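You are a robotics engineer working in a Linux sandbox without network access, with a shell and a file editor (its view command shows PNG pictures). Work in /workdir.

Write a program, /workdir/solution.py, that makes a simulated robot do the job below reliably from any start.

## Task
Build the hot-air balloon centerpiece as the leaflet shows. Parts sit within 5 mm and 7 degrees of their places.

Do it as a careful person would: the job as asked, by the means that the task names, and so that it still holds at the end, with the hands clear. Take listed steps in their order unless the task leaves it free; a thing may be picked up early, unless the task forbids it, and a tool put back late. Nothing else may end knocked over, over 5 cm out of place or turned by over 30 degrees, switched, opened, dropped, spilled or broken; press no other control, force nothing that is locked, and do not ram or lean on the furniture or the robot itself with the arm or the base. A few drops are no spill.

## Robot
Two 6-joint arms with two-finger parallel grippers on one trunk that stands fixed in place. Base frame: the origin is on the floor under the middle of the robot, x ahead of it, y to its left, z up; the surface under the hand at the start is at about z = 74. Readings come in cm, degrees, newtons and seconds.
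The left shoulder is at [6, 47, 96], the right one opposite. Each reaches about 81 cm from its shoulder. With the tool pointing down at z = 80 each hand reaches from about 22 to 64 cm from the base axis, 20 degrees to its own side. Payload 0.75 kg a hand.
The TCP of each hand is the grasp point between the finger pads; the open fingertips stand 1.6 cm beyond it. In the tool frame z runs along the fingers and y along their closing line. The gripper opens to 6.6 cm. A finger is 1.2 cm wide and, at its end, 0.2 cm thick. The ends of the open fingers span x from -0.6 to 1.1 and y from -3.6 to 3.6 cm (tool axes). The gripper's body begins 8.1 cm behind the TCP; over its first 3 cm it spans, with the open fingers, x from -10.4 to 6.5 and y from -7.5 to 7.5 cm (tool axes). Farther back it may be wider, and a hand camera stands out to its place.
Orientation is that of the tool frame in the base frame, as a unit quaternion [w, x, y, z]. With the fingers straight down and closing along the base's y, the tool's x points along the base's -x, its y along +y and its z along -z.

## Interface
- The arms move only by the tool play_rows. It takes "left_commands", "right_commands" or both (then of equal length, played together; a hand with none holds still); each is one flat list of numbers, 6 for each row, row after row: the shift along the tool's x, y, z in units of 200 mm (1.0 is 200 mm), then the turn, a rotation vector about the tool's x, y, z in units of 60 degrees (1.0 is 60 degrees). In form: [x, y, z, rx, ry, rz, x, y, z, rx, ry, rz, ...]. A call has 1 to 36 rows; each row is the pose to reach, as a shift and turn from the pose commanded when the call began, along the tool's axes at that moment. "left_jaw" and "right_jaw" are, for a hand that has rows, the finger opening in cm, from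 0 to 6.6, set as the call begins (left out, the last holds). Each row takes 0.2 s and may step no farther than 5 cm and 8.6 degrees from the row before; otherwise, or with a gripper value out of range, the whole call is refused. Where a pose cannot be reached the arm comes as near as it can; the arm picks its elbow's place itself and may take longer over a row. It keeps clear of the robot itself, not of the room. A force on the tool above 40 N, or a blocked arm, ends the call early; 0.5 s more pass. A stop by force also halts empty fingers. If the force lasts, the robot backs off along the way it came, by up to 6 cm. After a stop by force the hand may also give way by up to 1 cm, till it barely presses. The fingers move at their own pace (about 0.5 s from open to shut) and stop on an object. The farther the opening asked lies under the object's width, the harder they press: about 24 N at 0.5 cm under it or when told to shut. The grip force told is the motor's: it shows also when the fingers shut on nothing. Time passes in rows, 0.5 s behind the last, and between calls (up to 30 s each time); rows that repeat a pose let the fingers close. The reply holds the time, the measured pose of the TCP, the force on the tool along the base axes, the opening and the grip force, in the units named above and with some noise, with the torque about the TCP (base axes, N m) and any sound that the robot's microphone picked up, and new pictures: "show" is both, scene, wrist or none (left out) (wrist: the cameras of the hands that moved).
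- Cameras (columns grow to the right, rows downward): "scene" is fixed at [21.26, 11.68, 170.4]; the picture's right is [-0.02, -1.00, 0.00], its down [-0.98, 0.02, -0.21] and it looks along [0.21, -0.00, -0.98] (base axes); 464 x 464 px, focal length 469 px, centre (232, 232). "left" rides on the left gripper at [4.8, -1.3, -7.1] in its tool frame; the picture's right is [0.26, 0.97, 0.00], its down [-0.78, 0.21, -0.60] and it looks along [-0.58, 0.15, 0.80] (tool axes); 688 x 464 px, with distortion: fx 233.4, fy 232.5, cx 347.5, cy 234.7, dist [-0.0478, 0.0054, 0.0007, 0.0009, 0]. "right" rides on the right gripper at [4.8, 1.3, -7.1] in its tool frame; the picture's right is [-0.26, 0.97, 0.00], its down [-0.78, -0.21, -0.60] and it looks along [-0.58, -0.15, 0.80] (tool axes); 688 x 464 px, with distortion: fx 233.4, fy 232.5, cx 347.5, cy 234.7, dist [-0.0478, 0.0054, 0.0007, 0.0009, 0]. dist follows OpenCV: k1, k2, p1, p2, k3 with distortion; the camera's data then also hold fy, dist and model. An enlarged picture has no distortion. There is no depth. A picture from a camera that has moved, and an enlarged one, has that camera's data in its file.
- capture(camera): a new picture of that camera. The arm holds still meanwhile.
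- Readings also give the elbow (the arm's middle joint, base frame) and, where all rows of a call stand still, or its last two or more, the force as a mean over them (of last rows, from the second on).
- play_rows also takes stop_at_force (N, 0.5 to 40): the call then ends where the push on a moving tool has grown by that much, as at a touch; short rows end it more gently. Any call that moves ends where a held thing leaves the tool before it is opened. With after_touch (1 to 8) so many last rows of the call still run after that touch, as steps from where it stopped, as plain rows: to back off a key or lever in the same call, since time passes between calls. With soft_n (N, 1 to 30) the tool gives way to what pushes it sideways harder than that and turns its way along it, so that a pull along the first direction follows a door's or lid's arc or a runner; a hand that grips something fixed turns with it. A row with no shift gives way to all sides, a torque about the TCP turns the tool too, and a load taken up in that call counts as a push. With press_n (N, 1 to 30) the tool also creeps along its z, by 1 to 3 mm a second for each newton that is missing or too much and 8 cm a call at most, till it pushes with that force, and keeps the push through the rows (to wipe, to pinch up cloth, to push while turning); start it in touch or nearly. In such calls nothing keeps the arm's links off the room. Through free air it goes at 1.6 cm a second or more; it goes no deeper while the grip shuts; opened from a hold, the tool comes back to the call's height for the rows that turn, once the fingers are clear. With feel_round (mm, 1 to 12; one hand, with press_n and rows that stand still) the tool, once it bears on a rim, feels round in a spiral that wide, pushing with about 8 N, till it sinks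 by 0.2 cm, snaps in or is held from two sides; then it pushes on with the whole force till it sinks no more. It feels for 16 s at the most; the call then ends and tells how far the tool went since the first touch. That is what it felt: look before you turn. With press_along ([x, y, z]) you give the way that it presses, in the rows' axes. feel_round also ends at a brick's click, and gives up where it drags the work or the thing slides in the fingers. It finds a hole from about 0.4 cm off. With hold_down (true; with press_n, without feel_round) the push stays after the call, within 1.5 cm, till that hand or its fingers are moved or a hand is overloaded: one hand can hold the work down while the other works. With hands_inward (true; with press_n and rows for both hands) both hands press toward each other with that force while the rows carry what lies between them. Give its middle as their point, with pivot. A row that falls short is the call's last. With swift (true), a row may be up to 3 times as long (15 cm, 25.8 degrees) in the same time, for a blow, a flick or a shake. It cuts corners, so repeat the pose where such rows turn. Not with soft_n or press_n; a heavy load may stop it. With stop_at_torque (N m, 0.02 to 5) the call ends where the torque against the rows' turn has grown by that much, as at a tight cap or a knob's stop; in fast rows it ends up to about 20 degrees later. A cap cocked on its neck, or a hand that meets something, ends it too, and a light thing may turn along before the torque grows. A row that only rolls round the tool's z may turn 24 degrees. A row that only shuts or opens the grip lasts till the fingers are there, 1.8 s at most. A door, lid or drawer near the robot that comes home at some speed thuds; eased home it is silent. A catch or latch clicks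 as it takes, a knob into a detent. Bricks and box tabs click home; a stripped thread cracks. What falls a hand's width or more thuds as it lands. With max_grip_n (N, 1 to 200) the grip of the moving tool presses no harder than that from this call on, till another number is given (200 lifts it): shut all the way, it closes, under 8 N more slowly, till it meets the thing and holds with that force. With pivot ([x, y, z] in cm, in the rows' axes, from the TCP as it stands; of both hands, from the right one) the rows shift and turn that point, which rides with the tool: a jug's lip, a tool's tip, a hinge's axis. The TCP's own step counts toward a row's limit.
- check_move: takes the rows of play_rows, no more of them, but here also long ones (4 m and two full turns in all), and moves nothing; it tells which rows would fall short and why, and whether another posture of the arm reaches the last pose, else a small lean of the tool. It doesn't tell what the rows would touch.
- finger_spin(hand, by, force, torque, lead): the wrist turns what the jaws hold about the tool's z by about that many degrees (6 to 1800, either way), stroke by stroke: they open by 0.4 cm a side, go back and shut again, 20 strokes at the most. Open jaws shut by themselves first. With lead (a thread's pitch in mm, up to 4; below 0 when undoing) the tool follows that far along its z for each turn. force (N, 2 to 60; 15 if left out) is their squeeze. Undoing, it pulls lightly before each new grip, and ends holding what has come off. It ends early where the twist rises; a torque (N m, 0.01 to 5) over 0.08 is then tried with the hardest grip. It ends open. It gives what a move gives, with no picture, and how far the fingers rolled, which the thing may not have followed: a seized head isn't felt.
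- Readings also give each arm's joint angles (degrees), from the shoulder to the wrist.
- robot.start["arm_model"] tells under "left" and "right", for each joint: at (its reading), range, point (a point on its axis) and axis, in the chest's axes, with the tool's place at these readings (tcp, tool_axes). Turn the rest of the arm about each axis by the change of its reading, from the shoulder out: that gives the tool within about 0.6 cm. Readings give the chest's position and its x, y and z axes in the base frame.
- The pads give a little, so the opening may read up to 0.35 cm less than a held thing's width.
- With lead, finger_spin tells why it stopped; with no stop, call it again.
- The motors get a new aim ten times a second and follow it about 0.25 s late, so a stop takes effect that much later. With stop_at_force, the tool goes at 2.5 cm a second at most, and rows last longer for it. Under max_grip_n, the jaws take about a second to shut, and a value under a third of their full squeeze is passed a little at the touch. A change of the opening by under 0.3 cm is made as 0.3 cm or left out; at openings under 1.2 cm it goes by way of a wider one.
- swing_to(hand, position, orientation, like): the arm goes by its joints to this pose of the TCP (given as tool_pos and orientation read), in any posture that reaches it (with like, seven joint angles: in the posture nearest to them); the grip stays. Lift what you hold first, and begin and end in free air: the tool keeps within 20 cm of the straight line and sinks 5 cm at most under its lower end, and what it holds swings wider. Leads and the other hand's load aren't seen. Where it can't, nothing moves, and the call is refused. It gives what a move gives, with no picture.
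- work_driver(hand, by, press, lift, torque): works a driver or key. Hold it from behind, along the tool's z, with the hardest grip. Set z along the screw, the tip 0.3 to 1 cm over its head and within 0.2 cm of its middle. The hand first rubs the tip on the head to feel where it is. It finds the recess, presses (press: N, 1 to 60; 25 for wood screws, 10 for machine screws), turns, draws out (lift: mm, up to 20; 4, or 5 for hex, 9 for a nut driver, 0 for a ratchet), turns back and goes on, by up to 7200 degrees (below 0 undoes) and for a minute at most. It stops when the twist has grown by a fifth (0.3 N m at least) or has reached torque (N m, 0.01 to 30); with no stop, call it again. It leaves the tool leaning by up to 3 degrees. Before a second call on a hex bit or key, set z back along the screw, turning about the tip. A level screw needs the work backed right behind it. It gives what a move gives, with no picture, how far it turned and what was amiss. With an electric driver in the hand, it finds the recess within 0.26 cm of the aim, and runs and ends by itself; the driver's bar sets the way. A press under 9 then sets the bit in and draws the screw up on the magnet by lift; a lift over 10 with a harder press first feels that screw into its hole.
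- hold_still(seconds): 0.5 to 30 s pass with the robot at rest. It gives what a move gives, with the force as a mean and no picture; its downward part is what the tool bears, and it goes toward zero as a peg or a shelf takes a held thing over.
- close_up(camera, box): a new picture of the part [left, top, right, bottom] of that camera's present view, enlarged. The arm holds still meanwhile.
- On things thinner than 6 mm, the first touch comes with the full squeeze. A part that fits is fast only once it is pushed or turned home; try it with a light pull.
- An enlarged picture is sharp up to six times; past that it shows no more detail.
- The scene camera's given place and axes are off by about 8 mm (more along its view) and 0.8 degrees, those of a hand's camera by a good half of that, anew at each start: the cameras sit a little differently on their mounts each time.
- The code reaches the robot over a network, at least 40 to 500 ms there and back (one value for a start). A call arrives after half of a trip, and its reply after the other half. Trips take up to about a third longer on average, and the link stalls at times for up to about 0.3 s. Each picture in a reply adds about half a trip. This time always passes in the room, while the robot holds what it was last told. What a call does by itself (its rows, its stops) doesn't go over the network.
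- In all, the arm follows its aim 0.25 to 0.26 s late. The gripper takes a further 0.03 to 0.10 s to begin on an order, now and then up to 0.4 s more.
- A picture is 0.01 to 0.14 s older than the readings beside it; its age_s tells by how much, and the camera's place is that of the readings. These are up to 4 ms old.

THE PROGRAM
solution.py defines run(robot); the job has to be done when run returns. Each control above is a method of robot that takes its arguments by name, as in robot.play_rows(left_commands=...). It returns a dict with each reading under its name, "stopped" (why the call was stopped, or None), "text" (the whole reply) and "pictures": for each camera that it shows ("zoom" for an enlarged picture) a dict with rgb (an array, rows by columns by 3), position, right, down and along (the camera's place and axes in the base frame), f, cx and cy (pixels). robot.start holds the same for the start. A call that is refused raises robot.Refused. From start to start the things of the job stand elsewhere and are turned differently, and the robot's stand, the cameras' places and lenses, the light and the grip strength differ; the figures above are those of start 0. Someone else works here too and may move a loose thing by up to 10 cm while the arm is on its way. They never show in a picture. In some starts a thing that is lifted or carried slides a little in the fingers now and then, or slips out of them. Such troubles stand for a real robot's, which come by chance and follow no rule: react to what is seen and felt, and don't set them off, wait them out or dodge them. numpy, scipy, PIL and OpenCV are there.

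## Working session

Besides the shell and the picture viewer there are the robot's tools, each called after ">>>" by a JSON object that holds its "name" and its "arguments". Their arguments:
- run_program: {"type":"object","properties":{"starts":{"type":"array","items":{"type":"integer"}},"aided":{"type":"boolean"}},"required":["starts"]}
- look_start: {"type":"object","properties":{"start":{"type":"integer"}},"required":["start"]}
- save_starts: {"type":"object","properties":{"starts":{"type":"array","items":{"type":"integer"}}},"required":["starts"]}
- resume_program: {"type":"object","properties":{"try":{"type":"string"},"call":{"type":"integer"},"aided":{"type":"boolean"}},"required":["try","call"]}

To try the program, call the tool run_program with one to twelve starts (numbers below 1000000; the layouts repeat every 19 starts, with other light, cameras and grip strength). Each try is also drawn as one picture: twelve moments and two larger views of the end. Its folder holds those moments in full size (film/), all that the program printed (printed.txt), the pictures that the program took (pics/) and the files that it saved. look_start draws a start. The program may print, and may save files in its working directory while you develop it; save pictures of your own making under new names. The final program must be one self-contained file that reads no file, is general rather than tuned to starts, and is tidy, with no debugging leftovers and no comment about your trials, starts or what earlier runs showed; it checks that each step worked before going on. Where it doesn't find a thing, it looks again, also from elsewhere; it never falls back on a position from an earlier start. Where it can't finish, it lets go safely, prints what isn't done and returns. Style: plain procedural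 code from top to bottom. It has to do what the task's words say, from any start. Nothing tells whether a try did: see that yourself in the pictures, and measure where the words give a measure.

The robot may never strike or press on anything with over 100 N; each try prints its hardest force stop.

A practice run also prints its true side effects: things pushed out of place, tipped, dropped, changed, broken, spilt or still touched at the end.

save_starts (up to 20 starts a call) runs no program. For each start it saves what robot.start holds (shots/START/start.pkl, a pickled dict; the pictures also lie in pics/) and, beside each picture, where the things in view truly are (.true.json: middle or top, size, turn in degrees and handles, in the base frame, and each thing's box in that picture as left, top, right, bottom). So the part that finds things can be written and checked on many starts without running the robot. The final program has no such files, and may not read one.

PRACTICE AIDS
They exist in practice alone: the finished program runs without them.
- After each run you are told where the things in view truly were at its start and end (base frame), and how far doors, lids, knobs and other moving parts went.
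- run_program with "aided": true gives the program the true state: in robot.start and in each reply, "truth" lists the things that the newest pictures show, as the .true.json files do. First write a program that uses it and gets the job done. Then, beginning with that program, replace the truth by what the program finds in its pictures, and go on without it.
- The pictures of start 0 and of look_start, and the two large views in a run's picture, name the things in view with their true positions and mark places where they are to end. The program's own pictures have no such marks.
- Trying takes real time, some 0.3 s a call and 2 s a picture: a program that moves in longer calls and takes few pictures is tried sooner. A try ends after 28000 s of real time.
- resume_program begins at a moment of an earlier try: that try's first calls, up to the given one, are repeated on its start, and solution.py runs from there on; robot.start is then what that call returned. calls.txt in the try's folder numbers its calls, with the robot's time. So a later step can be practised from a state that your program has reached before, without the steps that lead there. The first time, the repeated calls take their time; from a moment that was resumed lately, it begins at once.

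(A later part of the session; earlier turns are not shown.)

```bash
cd /workdir; cat src/50_parts* src/60_cal*
```

```text
# ---------------------------------------------------------------- the parts and their stands
# Each has its origin in the middle of its lower end. The basket's porch points along its -y.

CORNERS = np.array([(1, -1, 0), (-1, -1, 0), (1, 1, 0), (-1, 1, 0)])
STRAWS = ["straw 1", "straw 2", "straw 3", "straw 4"]
STOCK = {"board": ("sign stand", pose((2.8, 0, 0.7))), "star": ("sign stand", pose((-3.8, 0, 0.6))),
         **{name: ("straw stand", pose(corner * 2.6 + 0.6 * UP)) for name, corner in zip(STRAWS, CORNERS)}}
BASKET_EDGES = np.vstack(
    [rectangle((0, 0, 4), (4.1, 4.1), WOOD, (10, 10), 0.5), ring((0, 0, 4), 2.04, LIGHT, 28, -1),
     polygon([(-3, -5, 1.6), (-3, -7.8, 1.6), (3, -7.8, 1.6), (3, -5, 1.6)], WOOD, (6, 10, 6, 0)),
     rectangle((0, -6.5, 1.6), (1.12, 0.22), LIGHT, (6, 2), 0.08, -1)]
    + [ring(corner * 2.8 + 4 * UP, 0.52, LIGHT, 12, -1) for corner in CORNERS])
BASKET_SHAPE = {"pose": np.eye(4), "blocks": np.array([(0, 0, 2, 4.1, 4.1, 2, 0.4)])}
COLLAR_TOP = np.vstack([rectangle((0, 0, 1.8), (4, 4), LIGHT, (12, 12), 0.9), ring((0, 0, 1.8), 1.94, LIGHT, 28, -1)])
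COLLAR_LOW = rectangle((0, 0, 0.9), (4, 4), ANY, (8, 8), 0.9)
BALLOON_HEIGHTS = np.array([1.3, 2, 3, 4, 5, 6, 7, 8, 9, 10, 10.6, 11.2, 11.5])
BALLOON_RADII = np.array([2.2, 2.3, 2.94, 3.53, 4.17, 4.61, 4.85, 4.78, 4.52, 3.93, 3.3, 2.3, 1.3])
KNOB_SHAPE = {"pose": np.eye(4), "blocks": np.array([(0, 0, 12.3, 1.2, 1.2, 1.0, 1.2)])}


def board_edges():
    angles = np.radians([0, 3, 6, 10, 15, 20, 25, 30, 35, 40, 45, 50, 55, 60, 65, 70, 75, 80, 84, 87, 90])
    radii = np.array([2.7, 2.545, 2.445, 2.38, 2.39, 2.5, 2.68, 2.91, 3.07, 3.17, 3.18])
    quarter = np.r_[radii, radii[-2::-1]][:, None] * np.c_[np.cos(angles), 0 * angles, np.sin(angles)]
    half = np.vstack([[(0.93, 0, -3.7), (1.1, 0, -3.53), (1.1, 0, -2.7)], quarter[13:0:-1] * (1, 1, -1), quarter])
    counts = [0, 3, 0] + [1] * (len(half) - 4)
    return polygon(np.vstack([half, half[-2::-1] * (-1, 1, 1)]) + 3.7 * UP, -LIGHT, counts + counts[::-1] + [8])


def star_edges():
    """The star's outline, and the ribs across its thickness at the tips and notches."""
    a, radii = np.radians(90 + 36 * np.arange(10)), np.tile([1.905, 0.955], 5)
    corners = np.c_[radii * np.cos(a), 0 * a, 3.69 + radii * np.sin(a)]
    ribs = [line(corner - (0, 0.3, 0), corner + (0, 0.3, 0), ANY, 3) for corner in corners]
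    return polygon(corners, YELLOW, [4] * 10), np.vstack(ribs)


def in_star(points):
    x, y, z = np.moveaxis(points - 3.69 * UP, -1, 0)
    a = np.abs(wrap(np.arctan2(x, z), 0.4 * np.pi))
    return (np.abs(y) < 0.345) & (np.hypot(x, z) * (np.cos(a) + 2.017 * np.sin(a)) < 1.87)


def balloon_seams():
    """The seams between the red and white stripes, and the paper's outward direction at each point."""
    heights = np.r_[np.linspace(1.6, 10, 15), np.linspace(10.3, 11.35, 5)]
    below, above = (np.interp(heights + d, BALLOON_HEIGHTS, BALLOON_RADII) for d in (-0.1, 0.1))
    radii, flare = (below + above)[:, None] / 2, (above - below)[:, None] / 0.2
    ways = [about("z", np.radians(30 + 30 * k))[:, 0] for k in range(12)]
    seams = [edge_rows(way * radii + heights[:, None] * UP, -(-1) ** k * unit(way * flare + UP), RED)
             for k, way in enumerate(ways)]
    return np.vstack(seams), np.vstack([unit(way - flare * UP) for way in ways])


BOARD_EDGES, (STAR_EDGES, STAR_RIBS), (SEAMS, SEAM_NORMALS) = board_edges(), star_edges(), balloon_seams()


def basket_model(eye):
    return only(BASKET_EDGES, in_sight(eye, BASKET_EDGES[:, :3], np.zeros((0, 4)), [BASKET_SHAPE]))


def cup_model(eye):
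    heights, rim = np.linspace(0.3, 3.1, 8), ring((0, 0, 3.4), 2.19, YELLOW, 32)
    near = facing(eye, rim) > 0.25
    return np.vstack([only(rim, ~near), only(ring((0, 0, 3.4), 2.12, -YELLOW, 32), near),
                      only(ring((0, 0, 2.86), 2.01, -YELLOW, 32), 0.5 * ~near),
                      flanks(eye, heights, 1.7 + 0.14 * heights, YELLOW),
                      only(low_rim(eye, ring((0, 0, 0), 1.7, ANY, 30), 0.14), 0.3)])


def collar_model(eye):
    return np.vstack([top_rim(eye, COLLAR_TOP), only(low_rim(eye, COLLAR_LOW), 0.5)])


def straw_model(eye):
    return np.vstack([flanks(eye, np.linspace(0.2, 9.4, 24), 0.5, ANY), low_rim(eye, ring((0, 0, 0), 0.5, ANY, 24)),
                      only(ring((0, 0, 9.6), 0.43, ANY, 20), eye[2] > 11)])


def board_model(eye):
    return plate(eye, BOARD_EDGES, 0.2)


def star_model(eye):
    peg = np.vstack([flanks(eye, np.linspace(0.4, 2, 8), 0.3, ANY), low_rim(eye, ring((0, 0, 0.03), 0.17, ANY, 8))])
    edges = np.vstack([plate(eye, STAR_EDGES, 0.35), only(STAR_RIBS, 0.6), only(peg, abs(unit(eye)[2]) < 0.9)])
    rays = edges[:, None, :3] + unit(eye - edges[:, None, :3]) * np.linspace(0.1, 4, 32)[:, None]
    return only(edges, ~in_star(rays).any(1))


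def balloon_model(eye):
    seams = only(SEAMS, (unit(eye - SEAMS[:, :3]) * SEAM_NORMALS).sum(1) > 0.3)
    seams = only(seams, in_sight(eye, SEAMS[:, :3], np.zeros((0, 4)), [KNOB_SHAPE]))
    rim, steep = ring((0, 0, 13.15), 1.09, ANY, 28), unit(eye - 13.2 * UP)[2]
    knob = np.vstack([only(rim, facing(eye, rim) * steep < 0), flanks(eye, np.linspace(12, 12.9, 4), 1.09, ANY),
                      only(ring((0, 0, 13.14), 0.32, LIGHT, 16, -1), steep > 0.75)])
    neck = np.vstack([flanks(eye, np.linspace(0.4, 1.0, 4), 1.9, ANY), low_rim(eye, ring((0, 0, 0), 1.7, ANY, 32))])
    return np.vstack([seams, only(knob, steep > -0.3), only(neck, unit(eye)[2] < 0.55)])


def stand_model(half, height, parts):
    """The model of a stand with the parts that it holds, each a model and its pose on the stand."""
    rim = rectangle((0, 0, height), half, WOOD, [int(6 + 3 * size) for size in half], 0.4)

    def model(eye):
        edges = np.vstack([rim] + [placed(part(apply(inv(T), eye)), T) for part, T in parts])
        return only(edges, np.where(edges[:, 2] == height, 1, 0.5 * (edges[:, 2] > height + 0.2)))
    return model


def grips(point, turns, pitches):
    """Frames of the tool for fingertips that meet at a point and close along a thing's y, turned about its z."""
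    return [pose(turn=(0, 0, turn)) @ pose(point, (0, 180 - pitch, 0)) @ pose(turn=(0, 0, flip)) @ pose((-0.3, 0, -1.55))
            for turn in turns for pitch in pitches for flip in (0, 180)]


def catalogue():
    """For each kind of thing: its model and how exact that is, its blocks, the turn after which it looks
    the same, its tint (red and blue against green) on a ring of some radius and height, and how it is
    gripped: the tool's frames, the width between the fingers, their opening and their force."""
    mild, wide = (0, 12, -12, 24, -24), (0, 15, -15, 30, -30, 45, -45)
    kinds = {
        "basket": dict(model=basket_model, blocks=[(0, 0, 2, 4.1, 4.1, 2, 0.4), (0, -5.95, 0.8, 3, 1.85, 0.8, 0.1)],
                       period=360, tint=(0.33, -0.53), spot=(3.0, 6.5, 4), grips=grips((0, 3.07, 2.7), (0, 90, 180, 270), mild),
                       width=2.05, opening=4.0, force=30),
        "cup": dict(model=cup_model, blocks=[(0, 0, 2.5, 2.2, 2.2, 0.9, 2.2), (0, 0, 0.8, 1.9, 1.9, 0.8, 1.9)], slack=0.07,
                    period=20, tint=(0.03, -0.07), shade=1, spot=(1.0, 3.0, 3.2), grips=grips((0, 0, 2.4), (0,), wide),
                    width=4.2, opening=6.6, force=10),
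        "collar": dict(model=collar_model, blocks=[(0, 0, 1.35, 4, 4, 0.45, 0.9)], period=90, tint=(0.03, -0.07), shade=1,
                       spot=(3.0, 6.0, 1.8), grips=grips((0, 2.97, 0.6), (0,), wide), width=2.05, opening=4.0, force=25,
                       watched=True, doubt=(0.3, 0.3, 0.2, 1, 1, 2)),
        "straw": dict(model=straw_model, blocks=[(0, 0, 4.8, 0.5, 0.5, 4.8, 0.5)], period=20, tint=(-0.6, 0.7),
                      spot=(0.3, 2.0, 0), grips=grips((0, 0, 7.55), (0,), wide), width=0.9, opening=2.6, force=20,
                      lean=18, leans=range(0, 360, 30), sweep=0.3, dip=0.15),
        "board": dict(model=board_model, blocks=[(0, 0, 3.7, 2.6, 0.2, 2.7, 0), (0, 0, 0.5, 1.1, 0.2, 0.5, 0)],
                      period=360, tint=(0, 0), spot=(1.9, 4.0, 0), grips=grips((0, 0, 3.95), (0,), wide),
                      width=0.3, opening=2.2, force=20, lean=18, leans=(50, 130, 230, 310), sweep=0.42, dip=0.24, watched=True),
        "star": dict(model=star_model, blocks=[(0, 0, 3.9, 1.8, 0.35, 1.7, 0), (0, 0, 1.1, 0.3, 0.3, 1.1, 0.3)],
                     period=180, tint=(0.3, -1.2), spot=(0.6, 2.6, 0), grips=grips((0, 0, 3.35), (0,), wide),
                     width=0.62, opening=2.4, force=20, watched=True),
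        "balloon": dict(model=balloon_model, slack=0.05, period=60, tint=(1.15, -0.13), spot=(3.0, 7.0, 10), span=2.8,
                        blocks=[(0, 0, z, r, r, h, r) for z, r, h in [
                            (0.65, 1.9, 0.65), (2.15, 2.6, 0.85), (4, 3.9, 1), (7.5, 4.9, 2.5), (10.4, 3.7, 0.4),
                            (11.1, 2.6, 0.3), (12.3, 1.1, 0.9)]],
                        grips=grips((0, 0, 11.85), (0, 20, 40), wide[:5]), width=1.8, opening=4.2, force=6, soft=2.2, watched=True,
                        rests=[pose(0.7 * UP)], doubt=(0.3, 0.3, 0.3, 1.5, 1.5, 3)),
        "straw stand": dict(model=stand_model((4.5, 4.5), 2.7, [(straw_model, STOCK[name][1]) for name in STRAWS]),
                            blocks=[(0, 0, 1.35, 4.5, 4.5, 1.35, 0.3)], period=90, tint=(0.22, -0.28), spot=(3.4, 7.0, 2.7), span=2.5),
        "sign stand": dict(model=stand_model((6.5, 2.0), 1.7, [(board_model, STOCK["board"][1]), (star_model, STOCK["star"][1])]),
                           blocks=[(0, 0, 0.85, 6.5, 2.0, 0.85, 0.3)], period=360, tint=(0.22, -0.28), spot=(1.3, 7.0, 1.7), span=4.5),
    }
    return {kind: {"slack": 0.0, "shade": 0, "span": 1.2, "soft": 0, "rests": [np.eye(4)], "doubt": (0.3, 0.3, 0.15, 0.4, 0.4, 1.5),
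                   "lean": 0, "leans": (0,), "sweep": 0, "dip": 0, "watched": False, "loose": kind in ("basket", "cup", "collar"), **facts, "kind": kind, "pose": None,
                   "blocks": np.array(facts["blocks"], float)} for kind, facts in kinds.items()}


# ---------------------------------------------------------------- finding the arms' errors
# A fix is a hand camera's sighting of a thing that stands level at a known height. The fixes of one
# series show a thing at one and the same place.

ERROR_SPREAD = np.array([1.0, 0.6, 0.6, 3, 3, 3, 3, 3, 2, 0.35, 0.35, 0.45, 0.45, 0.45, 0.45])


def expected_errors(arm):
    """What is known of an arm's errors beforehand: their sizes, and that they hardly shift the fingertips."""
    place = arm["shoulder"] * (0, 0.3, 0) + (40, 0, TABLE + 10)
    q = backward(arm, pointing(place, bearing(arm, place)))
    J = slopes(lambda errors: true_tool(arm, q, errors)[:3, 3], np.zeros(15), [0.01] * 15)[1]
    return np.diag(ERROR_SPREAD ** -2) + J.T @ J / 0.6 ** 2


def add_fix(job, arm, view, sighting, series):
    noise = np.linalg.inv(sighting["knowledge"] + 1e-4 * np.eye(6)) + np.diag([0.05] * 3 + [0.12] * 3) ** 2
    noise[:3, :3] += np.eye(3) * sighting["thing"]["slack"] ** 2
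    job["fixes"].append({"arm": arm, "q": view["q"], "seen": inv(view["pose"]) @ sighting["found"], "series": series,
                         "weight": np.linalg.inv(np.linalg.cholesky(noise)), "trust": 1.0})


def seen_pose(fix, errors):
    return true_tool(fix["arm"], fix["q"], errors) @ camera_on_tool(fix["arm"], errors) @ fix["seen"]


def calibrate(job):
    """Finds the errors of both arms under which all fixes agree."""
    arms = list(job["arms"].values())
    series = list({id(fix["series"]): fix["series"] for fix in job["fixes"]}.values())
    column = {id(each): 15 * k for k, each in enumerate(arms)} | {id(each): 30 + 3 * k for k, each in enumerate(series)}
    size = 30 + 3 * len(series)
    for turn in range(3):
        A = np.eye(size) * 1e-3
        A[:15, :15], A[15:30, 15:30] = (expected_errors(arm) for arm in arms)
        b = A @ np.r_[arms[0]["errors"], arms[1]["errors"], np.zeros(size - 30)]
        for fix in job["fixes"]:
            thing, errors = fix["series"]["pose"], fix["arm"]["errors"]
            if np.abs(errors - fix.get("at", 99)).max() > 0.3:
                fix["at"], fix["slopes"] = errors, slopes(lambda e: step_to(thing, seen_pose(fix, e)), errors, [0.01] * 15)[1]
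            J, k = np.zeros((6, size)), column[id(fix["arm"])]
            J[:, k:k + 15] = fix["slopes"]
            J[[0, 1, 5], column[id(fix["series"])] + np.arange(3)] = -1
            miss, J = fix["weight"] @ step_to(thing, seen_pose(fix, errors)), fix["weight"] @ J
            if turn:
                fix["trust"] = 1 / (1 + miss @ miss / 30)
            A += fix["trust"] * J.T @ J
            b += fix["trust"] * J.T @ miss
        step = -np.linalg.solve(A, b)
        for arm in arms:
            arm["errors"] = arm["errors"] + step[column[id(arm)]:][:15]
        for each in series:
            x, y, yaw = step[column[id(each)]:][:3]
            each["pose"] = nudged(each["pose"], [x, y, 0, 0, 0, yaw])
```

```bash
cd /workdir; cat src/70_find*
```

```text
# ---------------------------------------------------------------- finding things

AREA = np.array([(24, -40), (68, 46)])
STANDING = (0.5, 0.5, 0.12, 0.4, 0.4, 3)


class Stuck(Exception):
    """The job cannot go on."""


def set_pose(job, thing, T):
    """Notes where a thing is, and with it the parts that sit on it."""
    thing["pose"] = T
    for other in job["things"].values():
        if other["host"] == thing["name"]:
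            set_pose(job, other, None if T is None else T @ other["seat"])


def outline(thing, T=None):
    return apply(thing["pose"] if T is None else T, thing_balls(thing)[:, :3])


def tinted_places(job, view, thing, rest):
    """The free places on the table round which a picture has a thing's tint, and has it no farther out."""
    inner, outer, height = thing["spot"]
    xs, ys = (np.arange(low, high, 0.25) for low, high in AREA.T)
    grid = np.dstack([*np.meshgrid(xs, ys), np.full((len(ys), len(xs)), TABLE + apply(rest, height * UP)[2])])
    pixels = project(view, grid)
    colour = np.log(sample(blurred(view, 0.7), pixels))
    off = norm(colour[..., ::2] - colour[..., 1:2] - thing["tint"]) / (0.15 + 0.3 * norm(thing["tint"]))
    lighter = colour[..., 1] - np.median(colour[..., 1])
    like = np.exp(-off ** 2) * in_picture(view, pixels) * np.clip(1 + 2 * thing["shade"] * lighter - abs(thing["shade"]), 0, 1)
    apart = np.hypot(*np.meshgrid(np.arange(-32, 33), np.arange(-32, 33))) * 0.25
    inside, outside = (np.exp(-((apart - radius) / 0.5) ** 2) for radius in (inner, outer))
    like = cv2.filter2D(like, -1, inside / inside.sum() - outside / outside.sum())
    peaks = (like == cv2.dilate(like, np.ones((17, 17)))) & (like > 0.05)
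    places = np.c_[grid[peaks][np.argsort(-like[peaks]), :2], np.full(peaks.sum(), TABLE)]
    return places[distances(standing(job), places + UP) > 0][:7]


def recognise(job, arm, view, thing):
    """Seeks a thing at rest anywhere in a picture, and takes a closer look at what is like it."""
    spread, drift = (0.5, 0.5, 0.05, 0.05, 0.05, 4), np.abs(np.r_[view["pose"][:3, 2], 0.5, 0.5, 0.5])
    for rest in thing["rests"]:
        period = thing["period"] if rest[2, 2] > 0.9 else 360
        turns = np.arange(0, period, 6.0) if period > 20 else (0,)
        for place in tinted_places(job, view, thing, rest):
            guess = dict(thing, pose=search(view, thing, nudged(rest, place), thing["span"], turns, 15)[1])
            sighting = fit(job, [dict(view, drift=drift)], [body(guess, spread)], capture=0.6)
            if sighting["share"] > 0.36 and sighting["in view"] > 0.3:
                guess["pose"] = sighting["found"]
                closer = dict(zoom(job, arm, outline(guess), 3), drift=drift)
                sighting = fit(job, [closer], [body(guess, spread)], tries=3)
                if sighting["share"] > 0.66 and sighting["in view"] > 0.6:
                    return sighting["found"]
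    return None


def park(job, arm):
    outward = np.sign(arm["shoulder"][1])
    q = joints_for(arm, pointing(arm["shoulder"] + (29, 6 * outward, 12), 12 * outward))
    return np.abs(q - arm["q"]).max() < 5 or travel(job, arm, q)


def patch(x, y, size):
    return np.array([(x, y, TABLE + 2)]) + CORNERS * size


def overviews(job):
    """Pictures of the whole table, one after the other: from the scene's camera, then from the hands'."""
    for arm in job["arms"].values():
        park(job, arm)
    for y in (5, -18, 28):
        yield None, zoom(job, None, patch(46, y, 19), 0)
    for heading, slant in ((40, 25), (75, 35), (10, 10)):
        for arm in job["arms"].values():
            outward = np.sign(arm["shoulder"][1])
            for y in (-18, 0) if outward < 0 else (26, 8):
                if aim_camera(job, arm, patch(45, y, 15), -outward * heading, slant, 38):
                    yield arm, zoom(job, arm, patch(45, y, 18), 0)
            park(job, arm)


def find(job, things):
    """Seeks things all over the table."""
    for thing in things:
        thing["series"] = thing["host"] = None
        set_pose(job, thing, None)
    for arm, view in overviews(job):
        for thing in things:
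            T = recognise(job, arm, view, thing) if thing["pose"] is None else None
            if T is not None:
                set_pose(job, thing, T)
        if all(thing["pose"] is not None for thing in things):
            return
    raise Stuck("I cannot find the " + " and the ".join(thing["kind"] for thing in things if thing["pose"] is None))


def refine(job, view, thing, span, spread):
    """The sighting of a thing within span of where it is thought to be, or None."""
    sighting = fit(job, [view], [body(thing, spread)])
    for reach, tries in ((span, 1), (min(span, 1.0), 4), (span, 20)):
        if sighting["share"] < 0.78:
            turns = np.arange(-2, 3) * 2.0 * min(reach, 2) if thing["period"] > 20 else (0,)
            T = search(view, thing, thing["pose"], reach, turns, 25)[1]
            other = fit(job, [view], [body(dict(thing, pose=T), spread)], tries, 0.5)
            sighting = max(sighting, other, key=lambda each: each["share"])
    return sighting if sighting["share"] > 0.62 and sighting["in view"] > 0.2 else None


def look(job, arm, thing, span=1.0):
    """Looks at a thing from where the hand is, and notes its pose. Tells whether it was seen."""
    sighting = refine(job, zoom(job, arm, outline(thing), span), thing, span, STANDING)
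    if sighting:
        set_pose(job, thing, sighting["found"])
    return bool(sighting)


def locate(job, thing):
    """Looks for a thing from several sides where it was last, and then all over the table."""
    for attempt in range(9):
        if thing["pose"] is None or attempt % 3 == 2:
            find(job, [thing])
        free = [arm for arm in job["arms"].values() if not arm["load"]]
        arm = min(free, key=lambda arm: norm(arm["shoulder"] - thing["pose"][:3, 3]))
        park(job, other_arm(job, arm))
        heading = bearing(arm, thing["pose"][:3, 3]) + (0, 45, 0, -45)[attempt % 4]
        distance = 17 + np.ptp(outline(thing)[:, 2]) / 2
        if aim_camera(job, arm, outline(thing), heading, 20 + 15 * (attempt % 2), distance, 0, [thing]) and look(job, arm, thing, 3.5):
            return
    raise Stuck("I cannot see the " + thing["kind"] + " well")


def take_fix(job, arm, thing):
    """Looks at a thing that stands level and learns the arm's errors from it. Tells whether it was seen."""
    own = [fix for fix in job["fixes"] if fix["arm"] is arm]
    seen_before = len(own) > 2 and any(fix["series"] is thing["series"] for fix in own)
    span = 1.5 if seen_before else 3.5 if len(own) > 2 else 6.0
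    points = np.vstack([outline(thing), apply(thing["pose"], thing["model"](50 * UP)[:, :3])])
    view = zoom(job, arm, points, min(span, 4))
    sighting = refine(job, view, thing, span, (1, 1, 1, 4, 4, 5))
    if not sighting:
        return False
    level = levelled(sighting["found"])
    level[2, 3] = thing["rests"][0][2, 3] + TABLE
    if not thing["series"] or thing["loose"] and norm(level[:3, 3] - thing["series"]["pose"][:3, 3]) > 0.7 * span:
        thing["series"] = {"pose": level}
    add_fix(job, arm, view, sighting, thing["series"])
    calibrate(job)
    for each in known(job):
        if each["series"]:
            set_pose(job, each, each["series"]["pose"])
    return True


def study(job, arm, thing, viewpoints):
    """Takes fixes on a thing from viewpoints: (heading against the arm's own, slant, distance, roll)."""
    park(job, other_arm(job, arm))
    misses, seen = 0, 0
    for turn, slant, distance, roll in list(viewpoints) + [(30, 15, 24, 0), (-30, 30, 24, 0), (0, 5, 28, 0)]:
        if seen == len(viewpoints):
            break
        heading = bearing(arm, thing["pose"][:3, 3]) + turn
        if aim_camera(job, arm, outline(thing), heading, slant, distance, roll, [thing]) and take_fix(job, arm, thing):
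            seen, misses = seen + 1, 0
        else:
            misses += 1
            if misses == 1 + (not thing["loose"]):
                find(job, [thing])
    if not seen:
        raise Stuck("I cannot see the " + thing["kind"] + " well")


def nearest_arm(job, thing):
    return min(job["arms"].values(), key=lambda arm: norm(arm["shoulder"] - thing["pose"][:3, 3]))


def fence(job):
    """Keeps the arms off the table, the trunk, and all that may stand beside and behind the parts."""
    points = np.vstack([outline(thing) for thing in known(job)])
    low, high = points.min(0), points.max(0)
    right, left = min(low[1] - 2.5, -33), max(high[1] + 2.5, 42)
    job["room"] = [{"pose": np.eye(4), "blocks": np.array([
        (50, 0, TABLE - 10, 60, 120, 10, 0), (0, 0, 60, 18, 70, 24, 0),
        (60, right - 30, 80, 38, 30, 11, 0), (60, left + 30, 80, 38, 30, 11, 0)])},
        {"pose": pose((high[0] + 0.5, 0, TABLE), (0, 28, 0)), "blocks": np.array([(10, 0, 15, 10, 60, 15, 0)])}]


def survey(job):
    """Finds all things, and with them how far the arms' readings are off."""
    things = job["things"]
    fixed, loose = ([things[name] for name in names] for names in (
        ("straw stand", "balloon", "sign stand"), ("basket", "cup", "collar")))
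    find(job, loose[::2] + fixed + loose[1:2])
    for arm in job["arms"].values():
        anchor = min(fixed, key=lambda thing: norm(arm["shoulder"] - thing["pose"][:3, 3]))
        study(job, arm, anchor, [(0, 15, 26, 0), (0, 15, 24, 80), (0, 15, 24, -80), (30, 40, 26, 0)])
    for thing in sorted(fixed + loose, key=lambda thing: thing["pose"][1, 3]):
        if not thing["series"]:
            study(job, nearest_arm(job, thing), thing, [(0, 20, 24, 0)])
    base = levelled(things["balloon"]["pose"])
    things["balloon stand"] = {"name": "balloon stand", "series": None, "host": None, "pose": base,
                               "blocks": np.array([(0, 0, 0.3, 4.9, 4.9, 1, 4.9)])}
    fence(job)
```

```bash
cd /workdir; cat src/80_handle*
```

```text
# ---------------------------------------------------------------- picking and setting down

IN_HAND = np.array([0.25, 0.08, 0.25, 1.5, 4, 2])
FINGERTIPS = pose((0.3, 0, 1.0))


def along(job, arm, poses, free=True, step=0.5, **options):
    """Moves the tool through poses in straight lines. Tells why it was stopped, if it was."""
    path, last = [], tool(arm)
    for T in poses:
        leg = step_to(last, T)
        count = int(max(norm(leg[:3]) / step, norm(leg[3:]) / min(4, 20 * step))) + 1
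        path += [joints_for(arm, nudged(last, leg * (k + 1) / count)) for k in range(count)]
        last = T
    return follow(job, arm, path, free, **options)


def settle(job, arm, T, point, within, tries):
    """Goes to a pose again and again, till a point that rides with the tool is that near its place."""
    for _ in range(tries):
        if along(job, arm, [T]):
            return False
        if norm((apply(tool(arm), point) - apply(T, point)) * (1, 1, 0.5)) < within:
            break
    return True


def set_jaw(job, arm, opening, force=None):
    options = {arm["side"] + "_jaw": opening, **({"max_grip_n": force} if force else {})}
    play(job, arm, [backward(arm, arm["command"])] * (10 if force else 4), **options)


def twins(thing, T):
    """The poses in which a thing looks the same as at T."""
    return [T @ pose(turn=(0, 0, angle)) for angle in np.arange(0, 360, thing["period"])]


def easiest(job, arm, thing, options):
    """Of some (cost, pose of the tool, tag), the one that the arm reaches best with room for the open hand."""
    rated = []
    for cost, T, tag in options:
        postures = [joints_for(arm, each) for each in (T, T @ pose((0, 0, -4)), lifted(T, 4))]
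        margin, q = min(ease(arm, q) for q in postures), postures[0]
        if margin > 1:
            rated.append((cost + max(0, 25 - margin) ** 2 / 200 + abs(q[5]) / 120 + abs(q[3]) / 60, postures, tag))
    best = (np.inf, None)
    for cost, postures, tag in sorted(rated, key=lambda each: each[0]):
        if cost >= best[0]:
            break
        clear = room(job, arm, postures, thing["opening"], [thing], False).min()
        if clear > -0.15:
            best = min(best, (cost + 2 * max(0, 1 - clear) ** 2, tag), key=lambda each: each[0])
    return best


def plan_carry(job, thing, goals):
    """The best arm, grip and goal for taking a thing to one of some (cost, pose)."""
    plans = []
    for arm in job["arms"].values():
        for grip in thing["grips"]:
            pick_cost, start = easiest(job, arm, thing, [(0, T @ grip, T) for T in twins(thing, thing["pose"])])
            if start is not None:
                cost, goal = easiest(job, arm, thing, [(cost, T @ grip, T) for cost, goal in goals for T in twins(thing, goal)])
                slant = np.degrees(np.arccos(np.clip(-grip[2, 2], -1, 1)))
                plans.append((pick_cost + cost + slant / 40, arm, grip, start, goal))
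    cost, arm, grip, start, goal = min(plans, key=lambda plan: plan[0], default=(np.inf,) * 5)
    if cost == np.inf:
        raise Stuck("no hand can take the " + thing["kind"] + " to its place")
    set_pose(job, thing, start)
    return arm, grip, goal


def holds(arm):
    return abs(arm["gap"] - arm["load"]["width"]) < 0.2 + 0.2 * arm["load"]["width"]


def see_load(job, arm, host=None, watcher=None):
    """Looks how a thing lies in the fingers, and where its host is. Gives those of the two that were not seen."""
    thing = arm["load"]
    set_pose(job, thing, tool(arm) @ arm["grip"])
    views = pictures_of(job, arm, thing, host, watcher)
    squash = max(0.01, 0.9 * (1 - arm["gap"] / thing["soft"])) if thing["soft"] else 0
    guess = host
    for doubt, tries in ((1, 8), (3, 30)):
        bodies = [body(thing, IN_HAND * doubt, tool(arm) @ FINGERTIPS, squash)]
        bodies += [body(guess, np.array(host["doubt"]) * (doubt, doubt, 1, doubt, doubt, doubt))] if host else []
        fit(job, views, bodies, tries)
        if min(each["share"] for each in bodies) > 0.58:
            break
        if host and bodies[1]["share"] < 0.58:
            guess = dict(host, pose=search(views[-1], host, host["pose"], 2.5, (-8, -4, 0, 4, 8), 25)[1])
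    missed = []
    for each, which in zip(bodies, (thing, host)):
        if each["share"] > 0.45:
            set_pose(job, which, each["found"])
        else:
            missed.append(which["name"])
    arm["grip"] = inv(tool(arm)) @ thing["pose"]
    return missed


def pictures_of(job, arm, thing, host, watcher):
    points = np.vstack([outline(each) for each in (thing, host) if each])
    views = [zoom(job, arm, points, 0.8)]
    if watcher:
        views.append(zoom(job, watcher, points, 0.8))
        views[1]["drift"] = np.array([0.2, 0.2, 0.2, 0.3, 0.3, 0.3])
    return views


def let_go(job, arm):
    """Opens the fingers without strain in the arm, and draws them back."""
    thing = arm["load"]
    follow(job, arm, [arm["q"]], False)
    set_jaw(job, arm, thing["opening"])
    thing["pose"], arm["load"] = tool(arm) @ arm["grip"], None
    along(job, arm, [tool(arm) @ pose((0, 0, -2.5)), lifted(tool(arm) @ pose((0, 0, -4)), 1)], step=0.7)


def pick(job, arm, thing, grip):
    """Grips a thing and lifts it. Tells whether the hand holds it."""
    planned, back = thing["pose"], pose((0, 0, -4))
    if not travel(job, arm, joints_for(arm, planned @ grip @ back), **{arm["side"] + "_jaw": thing["opening"]}):
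        return False
    if not look(job, arm, thing, 2.0):
        return False
    moved = step_to(planned, thing["pose"])
    if norm(moved[:3]) > 1.2 or norm(moved[3:]) > 8:
        return False
    T = thing["pose"] @ grip
    settle(job, arm, T @ pose((0, 0, -2.6)), FINGERTIPS[:3, 3], 0.15, 3)
    there = settle(job, arm, T, FINGERTIPS[:3, 3], 0.12, 4) and look(job, arm, thing, 0.5)
    if not there or norm(step_to(thing["pose"] @ grip, tool(arm))[:3]) > 0.6:
        along(job, arm, [T @ back])
        return False
    set_jaw(job, arm, 0, thing["force"])
    arm["load"], arm["grip"] = thing, inv(tool(arm)) @ thing["pose"]
    if holds(arm):
        draw = 3.2 if thing["host"] else 1.5
        thing["series"] = thing["host"] = None
        along(job, arm, [lifted(tool(arm), draw), lifted(tool(arm), 3.8)], False, 0.4)
    if not holds(arm):
        let_go(job, arm)
    return bool(arm["load"])


def take(job, thing, goals):
    """Picks a thing up for one of some (cost, pose). Gives the arm that holds it and the pose chosen."""
    for attempt in range(6):
        if attempt or thing["pose"] is None:
            locate(job, thing)
        for arm in job["arms"].values():
            park(job, arm)
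        arm, grip, goal = plan_carry(job, thing, goals)
        if pick(job, arm, thing, grip):
            return arm, goal
    raise Stuck("I cannot pick up the " + thing["kind"])


def carry(job, arm, T):
    """Takes the load to a pose in free air. Tells whether it is there and still held."""
    return travel(job, arm, joints_for(arm, T @ inv(arm["grip"]))) and holds(arm)


def give_up_load(job, arm):
    """After the load has left the fingers: its place is no longer known."""
    thing, arm["load"] = arm["load"], None
    thing["pose"] = None
    set_jaw(job, arm, thing["opening"])
    along(job, arm, [lifted(tool(arm), 3)])


def gap_between(thing, T, others):
    """How far a thing at T keeps from others, seen from above."""
    points = outline(thing, T)
    return min(distances(others, np.c_[points[:, :2], np.full(len(points), TABLE + z)]).min() for z in (1.3, 3, 7))


def free_places(thing, others):
    """The (cost, pose) in which a thing can stand on the table away from others, nearest first."""
    places = [pose((x, y, TABLE), (0, 0, yaw_of(thing["pose"]))) for x in np.arange(32, 50, 2.0) for y in np.arange(-26, 32, 2.0)]
    return sorted(((norm(T[:2, 3] - thing["pose"][:2, 3]) / 10, T) for T in places if gap_between(thing, T, others) > 3.5),
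                  key=lambda place: place[0])


def set_down(job, arm, goal=None):
    """Stands the load on the table and lets go: at a goal, or else on the nearest free place in reach."""
    thing = arm["load"]
    thing["pose"] = tool(arm) @ arm["grip"]
    places = [nudged(T, (0, 0, 0, 0, 0, turn)) for _, T in free_places(thing, standing(job)) for turn in (0, 45, -45)]
    for T in places if goal is None else [goal] + places:
        postures = [joints_for(arm, lifted(T, height) @ inv(arm["grip"])) for height in (0, 2)]
        fits = T is goal or min(ease(arm, q) for q in postures) > 1 and room(job, arm, postures, laden=False).min() > 0
        if not holds(arm) or fits and carry(job, arm, lifted(T, 2)):
            break
    if not holds(arm):
        return give_up_load(job, arm)
    see_load(job, arm)
    along(job, arm, [lifted(T, height) @ inv(arm["grip"]) for height in (1.0, -0.25)], False, 0.25)
    let_go(job, arm)
    return set_pose(job, thing, T)


def shift(job, thing, goals):
    """Moves a thing to one of some (cost, pose) on the table."""
    arm, goal = take(job, thing, goals)
    set_down(job, arm, goal)
    if thing["pose"] is None or not look(job, arm, thing, 3.0):
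        locate(job, thing)


def place_basket(job):
    """Stands the basket where both hands reach it, with its porch to the right hand. Clears that place first."""
    things, right = job["things"], job["arms"]["right"]
    basket, loose = things["basket"], [things["cup"], things["collar"]]
    for _ in range(7):
        spots = []
        for x in (33, 34.5, 36):
            for y in np.arange(-4, 7, 1.5):
                T = pose((x, y, TABLE), (0, 0, bearing(right, (x, y)) - 90))
                if gap_between(basket, T, standing(job, basket, *loose)) > 4:
                    blocking = [thing for thing in loose if gap_between(basket, T, [thing]) < 2]
                    spots.append((np.hypot(x - 34.5, y - 2) + 6 * len(blocking), T, blocking))
        _, T, blocking = min(spots, key=lambda spot: spot[0])
        off = step_to(T, basket["pose"])
        if blocking:
            shift(job, blocking[0], free_places(blocking[0], standing(job, blocking[0]) + [dict(basket, pose=T)])[:8])
        elif norm(off[:3]) > 1.5 or abs(off[5]) > 10:
            shift(job, basket, [(4 * bool(turn) + abs(turn) / 30, nudged(T, (0, 0, 0, 0, 0, turn))) for turn in range(-150, 181, 30)
                                if gap_between(basket, nudged(T, (0, 0, 0, 0, 0, turn)), standing(job, basket)) > 1])
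        else:
            return
    raise Stuck("I cannot stand the basket where both hands reach it")
```

```bash
cd /workdir; cat src/85_insert* src/90_main*; cat hz.py; cat tmp/full.py
```

```text
# ---------------------------------------------------------------- joining the parts
# The leaflet's steps: the part, its host, its pose on the host, and how deep it goes in.

STEPS = [("board", "basket", pose((0, -6.5, 0.5)), 1.1), ("cup", "basket", pose((0, 0, 2.2)), 1.8),
         *[(name, "basket", pose(corner * 2.8 + UP), 3.0) for name, corner in zip(STRAWS, CORNERS)],
         ("collar", "basket", pose((0, 0, 9.7)), 0.9), ("balloon", "collar", pose((0, 0, 0.5)), 1.3),
         ("star", "balloon", pose((0, 0, 11.6)), 1.6)]


def tool_for(arm, mouth, way, aside, height, lean=0.0):
    """The tool's pose when the load's lower end is aside and above an opening, and its top leans the same way."""
    return mouth @ pose(way * aside + height * UP, np.cross(UP, way) * lean) @ inv(arm["grip"])


def lean_ways(job, arm, host, mouth):
    """The ways in which the load may lean, in the axes of the opening, best first."""
    thing, rated = arm["load"], []
    for way in [about("z", np.radians(angle))[:, 0] for angle in thing["leans"]]:
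        postures = [joints_for(arm, tool_for(arm, mouth, way, -0.3, height, thing["lean"])) for height in (0, 2.5)]
        homeward = mouth[:3, :3] @ way @ unit(arm["shoulder"] - mouth[:3, 3])
        margin = min(25, *[ease(arm, q) for q in postures])
        rated.append((min(room(job, arm, postures, but=[host]).min(), 1.0) + 0.3 * homeward + margin / 15 - 3 * (margin < 0), way))
    rated.sort(key=lambda each: -each[0])
    return [way for merit, way in rated[:3] if merit > rated[0][0] - 0.6]


def post_watcher(job, arm, host, mouth):
    """Where the holding hand's camera cannot see the load's lower end, brings the other hand's there."""
    thing, watcher = arm["load"], other_arm(job, arm)
    points = apply(mouth, np.vstack([CORNERS * 1.5, CORNERS * 1.5 + 2.5 * UP]) + 0.2 * UP)
    distance = 13 + np.ptp(outline(thing)[:, 2]) * 0.5
    heading = bearing(watcher, mouth[:3, 3])
    return watcher if thing["watched"] and aim_camera(job, watcher, points, heading, 62, distance, 0, [thing, host]) else None


def enter(job, arm, host, lip, way, watcher):
    """Brings the load's lower end into an opening: a leaning part dips an edge in, sweeps it against the
    far wall and straightens. Tells whether it is in, or gives None if part or host was lost from sight."""
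    lean, sweep, dip = (arm["load"][key] for key in ("lean", "sweep", "dip"))

    def at(aside, height, part=1.0):
        return tool_for(arm, host["pose"] @ lip, way, aside * sweep, height, lean * part)

    def tip():
        return apply(inv(host["pose"] @ lip), apply(tool(arm), arm["grip"][:3, 3]))

    for _ in range(5):
        if not holds(arm) or see_load(job, arm, host, watcher):
            return None
        off = tip() - way * -sweep - (0.35 + dip) * UP
        if norm(off[:2]) < 0.35 and abs(off[2]) < 0.6:
            break
        settle(job, arm, at(-1, 0.6 + dip), arm["grip"][:3, 3], 0.15, 3)
    settle(job, arm, at(-1, 0.35 + dip), arm["grip"][:3, 3], 0.07, 8)
    along(job, arm, [at(-0.85, 0), at(0.7, -0.3), at(0.5, -0.45, 0.5), at(0.15, -0.8, 0)] if lean else [at(0, -0.7)], False, 0.1)
    if not see_load(job, arm, host, watcher) and tip()[2] < -0.3 and norm(tip()[:2]) < 0.4:
        return True
    along(job, arm, [lifted(tool(arm), 0.9 - min(0, tip()[2]))], False, 0.2)
    return False


def lower(job, arm, mouth, depth):
    """Lets the load down its opening in short steps, so that little strain builds up if it sticks."""
    for _ in range(int(depth / 0.6) + 2):
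        x, y, z = apply(inv(mouth), apply(tool(arm), arm["grip"][:3, 3]))
        if z > 0.15 - depth:
            along(job, arm, [mouth @ pose((x / 2, y / 2, max(z - 0.7, -depth - 0.15))) @ inv(arm["grip"])], False, 0.2)


def insert(job, arm, host, seat, depth):
    """Puts the held part into its host and lets go. Tells whether it got that far."""
    thing, lip = arm["load"], seat @ pose(depth * UP)
    for attempt in range(4):
        ways = lean_ways(job, arm, host, host["pose"] @ lip)
        way = ways[attempt % len(ways)]
        park(job, other_arm(job, arm))
        if not carry(job, arm, tool_for(arm, host["pose"] @ lip, way, 0, 2.5, thing["lean"]) @ arm["grip"]):
            return False
        watcher, inside = post_watcher(job, arm, host, host["pose"] @ lip), False
        for _ in range(4):
            inside = enter(job, arm, host, lip, way, watcher)
            if inside is not False:
                break
        if inside:
            lower(job, arm, host["pose"] @ lip, depth)
            let_go(job, arm)
            return True
        if not holds(arm):
            return False
        along(job, arm, [lifted(tool(arm), 2.5)])
        if inside is None:
            park(job, other_arm(job, arm))
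            locate(job, host)
    return False


def inspect(job, arm, thing, host, seat):
    """Looks from the side how a part sits on its host. Gives its step from the seat, or None if it is not seen."""
    released = thing["pose"]
    park(job, other_arm(job, arm))
    for turn, slant in ((0, 50), (45, 40), (-45, 40)):
        set_pose(job, thing, host["pose"] @ seat)
        points = outline(thing)
        distance = 14 + np.ptp(points[:, 2]) * 0.6
        if aim_camera(job, arm, points, bearing(arm, points[0]) + turn, slant, distance, 0, [thing, host]):
            views = pictures_of(job, arm, thing, host, None)
            pairs = [[body(dict(thing, pose=T), (0.3, 0.3, 0.3, 2, 2, 3)), body(host, host["doubt"])] for T in (thing["pose"], released)]
            for bodies in pairs:
                fit(job, views, bodies, 8)
            part, base = max(pairs, key=lambda bodies: bodies[0]["share"] + bodies[1]["share"])
            if min(part["share"], base["share"]) > 0.55:
                set_pose(job, host, base["found"])
                set_pose(job, thing, part["found"])
                return min((step_to(T, part["found"]) for T in twins(thing, base["found"] @ seat)), key=lambda step: abs(step[5]))
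    return None


def join(job, name, host_name, seat, depth):
    thing, host = job["things"][name], job["things"][host_name]
    for _ in range(4):
        squared = pose(turn=(0, 0, yaw_of(job["things"]["basket"]["pose"]) - yaw_of(host["pose"]))) @ seat
        arm, goal = take(job, thing, [(0, host["pose"] @ squared)])
        if insert(job, arm, host, inv(host["pose"]) @ goal, depth):
            off = inspect(job, arm, thing, host, squared)
            if off is not None and norm(off[:3]) < 0.4 and norm(off[3:5]) < 5 and (thing["period"] <= 20 or abs(off[5]) < 5):
                thing["host"], thing["seat"] = host_name, inv(host["pose"]) @ thing["pose"]
                return
        elif not holds(arm):
            give_up_load(job, arm)
        else:
            break
    raise Stuck("the " + thing["kind"] + " does not go into its place")


# ---------------------------------------------------------------- the job

def begin(robot):
    job = {"robot": robot, "arms": {side: make_arm(robot.start, side) for side in SIDES}, "things": {}, "fixes": [],
           "lenses": robot.start["pictures"]}
    for side, arm in job["arms"].items():
        take_readings(arm, robot.start)
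        arm["command"] = forward(arm, arm["q"])
        arm["camera"] = inv(arm["command"]) @ camera_pose(robot.start["pictures"][side])
    kinds = catalogue()
    for name in ["basket", *[step[0] for step in STEPS], "straw stand", "sign stand"]:
        host, seat = STOCK.get(name, (None, None))
        job["things"][name] = dict(kinds["straw" if name in STRAWS else name], name=name, host=host, seat=seat, series=None)
    job["room"] = [{"pose": pose((20, 0, TABLE)), "blocks": np.array([(40, 0, 0, 40, 100, 16, 0), (-20, 0, 0, 20, 70, 10, 0)])}]
    return job


def prepare(job):
    survey(job)
    place_basket(job)
    for arm in job["arms"].values():
        study(job, arm, job["things"]["basket"], [(0, 15, 18, 0), (0, 10, 17, 80), (0, 10, 17, -80), (40, 35, 17, 0),
                                                   (-40, 35, 17, 0), (0, 60, 17, 0)])


def run(robot):
    job = begin(robot)
    try:
        prepare(job)
        for step in STEPS:
            join(job, *step)
    except (Stuck, robot.Refused) as trouble:
        print("I have to stop:", trouble)
    for arm in job["arms"].values():
        if arm["load"]:
            set_down(job, arm)
        park(job, arm)
    undone = [name for name, host, _, _ in STEPS if job["things"][name]["host"] != host]
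    print("Not in place: " + ", ".join(undone) if undone else "The centerpiece is built.")
"""dev harness: traces sol's functions, saves overlays and checkpoints"""
import pickle,time,sys,os,traceback
import sol
from sol import *
from dv import true_poses,draw,bgr,grid
np.set_printoptions(precision=2,suppress=True,linewidth=220)
S=dict(calls=0,t=0,truth={},depth=0,n=0,raw=None,keep=True)
def log(*a):
    with open('log.txt','a') as f: f.write(f"{S['calls']:4d} {S['t']:6.1f} "+'  '*S['depth']+' '.join(str(x) for x in a)+'\n')
class W:
    def __init__(s,robot): s.r=robot; s.start=robot.start; s.Refused=robot.Refused; s.note(robot.start)
    def note(s,r):
        S['t']=r.get('t',S['t'])
        if r.get('truth'): S['raw']=r['truth']
        if r.get('stopped'): log('!! STOPPED',r['stopped'])
        tx=r.get('text','')
        for l in tx.split('\n'):
            if 'out of reach' in l: log('!! SHORT',l[:200])
            if 'sound' in l.lower() or 'heard' in l.lower(): log('!! SOUND',l[:200])
        return r
    def __getattr__(s,k):
        def f(**kw):
            S['calls']+=1
            try: return s.note(getattr(s.r,k)(**kw))
            except s.Refused as e: log('!! REFUSED',k,e); raise
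        return f
KEY=dict(basket='balloon basket',cup='mint cup',collar='balloon collar',straw='blue straw',board='small chalk',star='gold star t',balloon='paper bal')
def vs_truth(thing,T):
    raw=S['raw']; k=thing.get('kind')
    if not raw or k not in KEY or T is None: return ''
    c=[t for t in raw if KEY[k] in t['name']]
    if not c: return '(no truth)'
    mid=dict(basket=(0,-1.85,2),cup=(0,0,1.7),collar=(0,0,.9),straw=(0,0,4.8),board=(0,0,3.2),star=(0,0,2.8),balloon=(0,0,6.6))[k]
    p=apply(T,mid); t=min(c,key=lambda t:norm(np.array(t['centre'])-p))
    return f"err {p-t['centre']} yaw {wrap(yaw_of(T)-t['yaw'],thing['period']) if thing['period']>20 else 0:.1f} tilt {tilt_of(T):.1f}/{t.get('tilt')}"
def short(x):
    if isinstance(x,dict): return x.get('name') or x.get('side') or (x['thing']['name'] if 'thing' in x else '{}')
    if isinstance(x,np.ndarray):
        if x.shape==(4,4): return f"<{x[:3,3]} y{yaw_of(x):.0f} t{tilt_of(x):.0f}>"
        return str(x) if x.size<8 else f'arr{x.shape}'
    if isinstance(x,(list,tuple)): return '['+' '.join(short(y) for y in x[:3])+(' ..' if len(x)>3 else '')+']'
    if isinstance(x,float): return f'{x:.2f}'
    return str(x)
def trace(name,entry=True,extra=None):
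    f=getattr(sol,name)
    def g(job,*a,**k):
        args=' '.join(short(x) for x in a)
        if entry: log('>',name,args); S['depth']+=1
        t0=time.process_time()
        try: r=f(job,*a,**k)
        finally:
            if entry: S['depth']-=1
        log('<' if entry else '=',name,'' if entry else args,'->',short(r),extra(job,a,r) if extra else '',f'[{time.process_time()-t0:.1f}s]' if time.process_time()-t0>3 else '')
        return r
    setattr(sol,name,g)
def armstate(job,a,r):
    arm=a[0]; rp=job['reply']; s=arm['side']
    return f"at {tool(arm)[:3,3]} F {rp[s+'_contact_force']} gap {arm['gap']}"
LAST={}
_adj=sol.adjust
def _adjust(views,bodies,*a):
    r=_adj(views,bodies,*a); LAST['x']=r[0]; return r
sol.adjust=_adjust
def overlay(views,bodies,i=0):
    V=views[i]; im=bgr(V); x=LAST.get('x',[])
    V2=dict(V,pose=nudged(V['pose'],x[7*len(bodies)+6*i:][:6])) if len(x)==7*len(bodies)+6*len(views) else V
    for b in bodies:
        E=placed(b['edges'][i],body_pose(b,b['x'],True))
        if len(E)<2: continue
        off,nm,cl=match_edges(V2,E,3); sl=max(1.3,b['thing']['slack']*pixels_per_cm(V2,E[:,:3].mean(0)))
        im=draw(V2,E,(abs(off)<sl)&(cl>0.3),im=im)
    cv2.putText(im,f"{V.get('n')} {V.get('cam')} "+' '.join(f"{b['share']:.2f}" for b in bodies),(4,18),0,0.6,(0,255,255),2)
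    return im
def stored(run,n):
    """a stored view, and a job whose things stand as they did then"""
    import glob
    d=[g for g in sorted(glob.glob(f'/workdir/runs/{run}*'))][0]
    V=pickle.load(open(f'{d}/w{n:03d}.pkl','rb')); V['rgb']=V['rgb'].astype(np.float32)+10; V['blurred']={}; S['raw']=V['truth']
    K=catalogue(); things={k:dict(K['straw' if k in STRAWS else k],name=k,host=None,series=None,pose=T) for k,T in V['things'].items() if k in K or k in STRAWS}
    return V,dict(things=things,arms={})
def install(keep=True):
    z=sol.zoom
    def zoom_(job,arm,*a,**k):
        V=z(job,arm,*a,**k); S['n']+=1; V['n']=S['n']; V['cam']=arm['side'] if arm else 'scene'; V['truth']=S['raw']
        if keep: pickle.dump({k:(v if k!='rgb' else (v-10).astype(np.uint8)) for k,v in V.items() if k!='blurred'}|dict(things={n:t['pose'] for n,t in job['things'].items()},tools={s:tool(x) for s,x in job['arms'].items()}),open(f"w{V['n']:03d}.pkl",'wb'))
        return V
    sol.zoom=zoom_
    ft=sol.fit
    def fit_(job,views,bodies,*a,**k):
        r=ft(job,views,bodies,*a,**k)
        log('fit',[v.get('n') for v in views],' | '.join(f"{b['thing']['name']} sh {b['share']:.2f} vw {b['in view']:.2f} x {b['x'][:6]} {vs_truth(b['thing'],b['found'])}" for b in bodies))
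        for i,V in enumerate(views): cv2.imwrite(f"v{V.get('n',0):03d}.jpg",overlay(views,bodies,i))
        return r
    sol.fit=fit_
    for n in ('find','study','take','pick','insert','join','shift','place_basket','survey','locate','enter'):
        if hasattr(sol,n): trace(n)
    for n in ('aim_camera','plan_carry','inspect','see_load','look'):
        if hasattr(sol,n): trace(n,False)
    for n in ('travel','settle','set_jaw','let_go'): trace(n,False,armstate)
    pl=sol.play
    def play_(job,arm,aims,**k):
        r=pl(job,arm,aims,**k); rp=job['reply']; sd=arm['side']
        with open('plays.txt','a') as f: f.write(' '.join(map(str,[S['calls'],int(sd=='left'),*backward(arm,arm['command']),*arm['q'],*rp[sd+'_contact_force'],*rp[sd+'_moment'],*arm['sag'],*arm['band']]))+'\n')
        return r
    sol.play=play_
    al=sol.along
    def along_(job,arm,poses,free=True,*a,**k):
        r=al(job,arm,poses,free,*a,**k)
        if not free: log('along',short(poses[-1]),'miss',step_to(poses[-1],tool(arm)),armstate(job,[arm],r),r or '')
        return r
    sol.along=along_
    trace('take_fix',False,lambda job,a,r: f"{vs_truth(a[1],a[1]['pose'])} trust {job['fixes'][-1]['trust'] if job['fixes'] else 0:.2f}")
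def save(job,name):
    models={n:t.pop('model',None) for n,t in job['things'].items()}
    pickle.dump(({k:v for k,v in job.items() if k not in ('robot',)},S['calls'],S['n']),open(name+'.job','wb'))
    for n,t in job['things'].items():
        if models[n]: t['model']=models[n]
    log('SAVED',name,'call',S['calls'])
def load(robot,path):
    job,S['calls'],S['n']=pickle.load(open(path,'rb')); job['robot']=robot; K=catalogue()
    for t in job['things'].values():
        if t.get('kind') in K: t.update({k:v for k,v in K[t['kind']].items() if k!='pose'})
    return job
def view(run,n):
    import glob
    V=pickle.load(open(sorted(glob.glob(f'/workdir/runs/{run}*/w{n:03d}.pkl'))[0],'rb')); V['rgb']=V['rgb'].astype(np.float32)+10; V['blurred']={}; return V
def guarded(f):
    try: f()
    except Exception: tb=traceback.format_exc().split('\n'); log('!! '+' / '.join(l.strip() for l in tb if 'sol.py' in l),tb[-2]); print(tb[-2])
import sys; sys.path.insert(0,'/workdir')
from hz import *
def run(robot):
    install(); robot=W(robot)
    j=sol.join; pr=sol.prepare; k=[0]
    def prepare(job): pr(job); save(job,'s0'); [log(a['errors']) for a in job['arms'].values()]
    def join(job,*a): j(job,*a); k[0]+=1; save(job,f's{k[0]}')
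    sol.prepare=prepare; sol.join=join
    st=sol.Stuck.__init__
    def init(s,*a): log('!! STUCK',*a); st(s,*a)
    sol.Stuck.__init__=init
    guarded(lambda: sol.run(robot))
```

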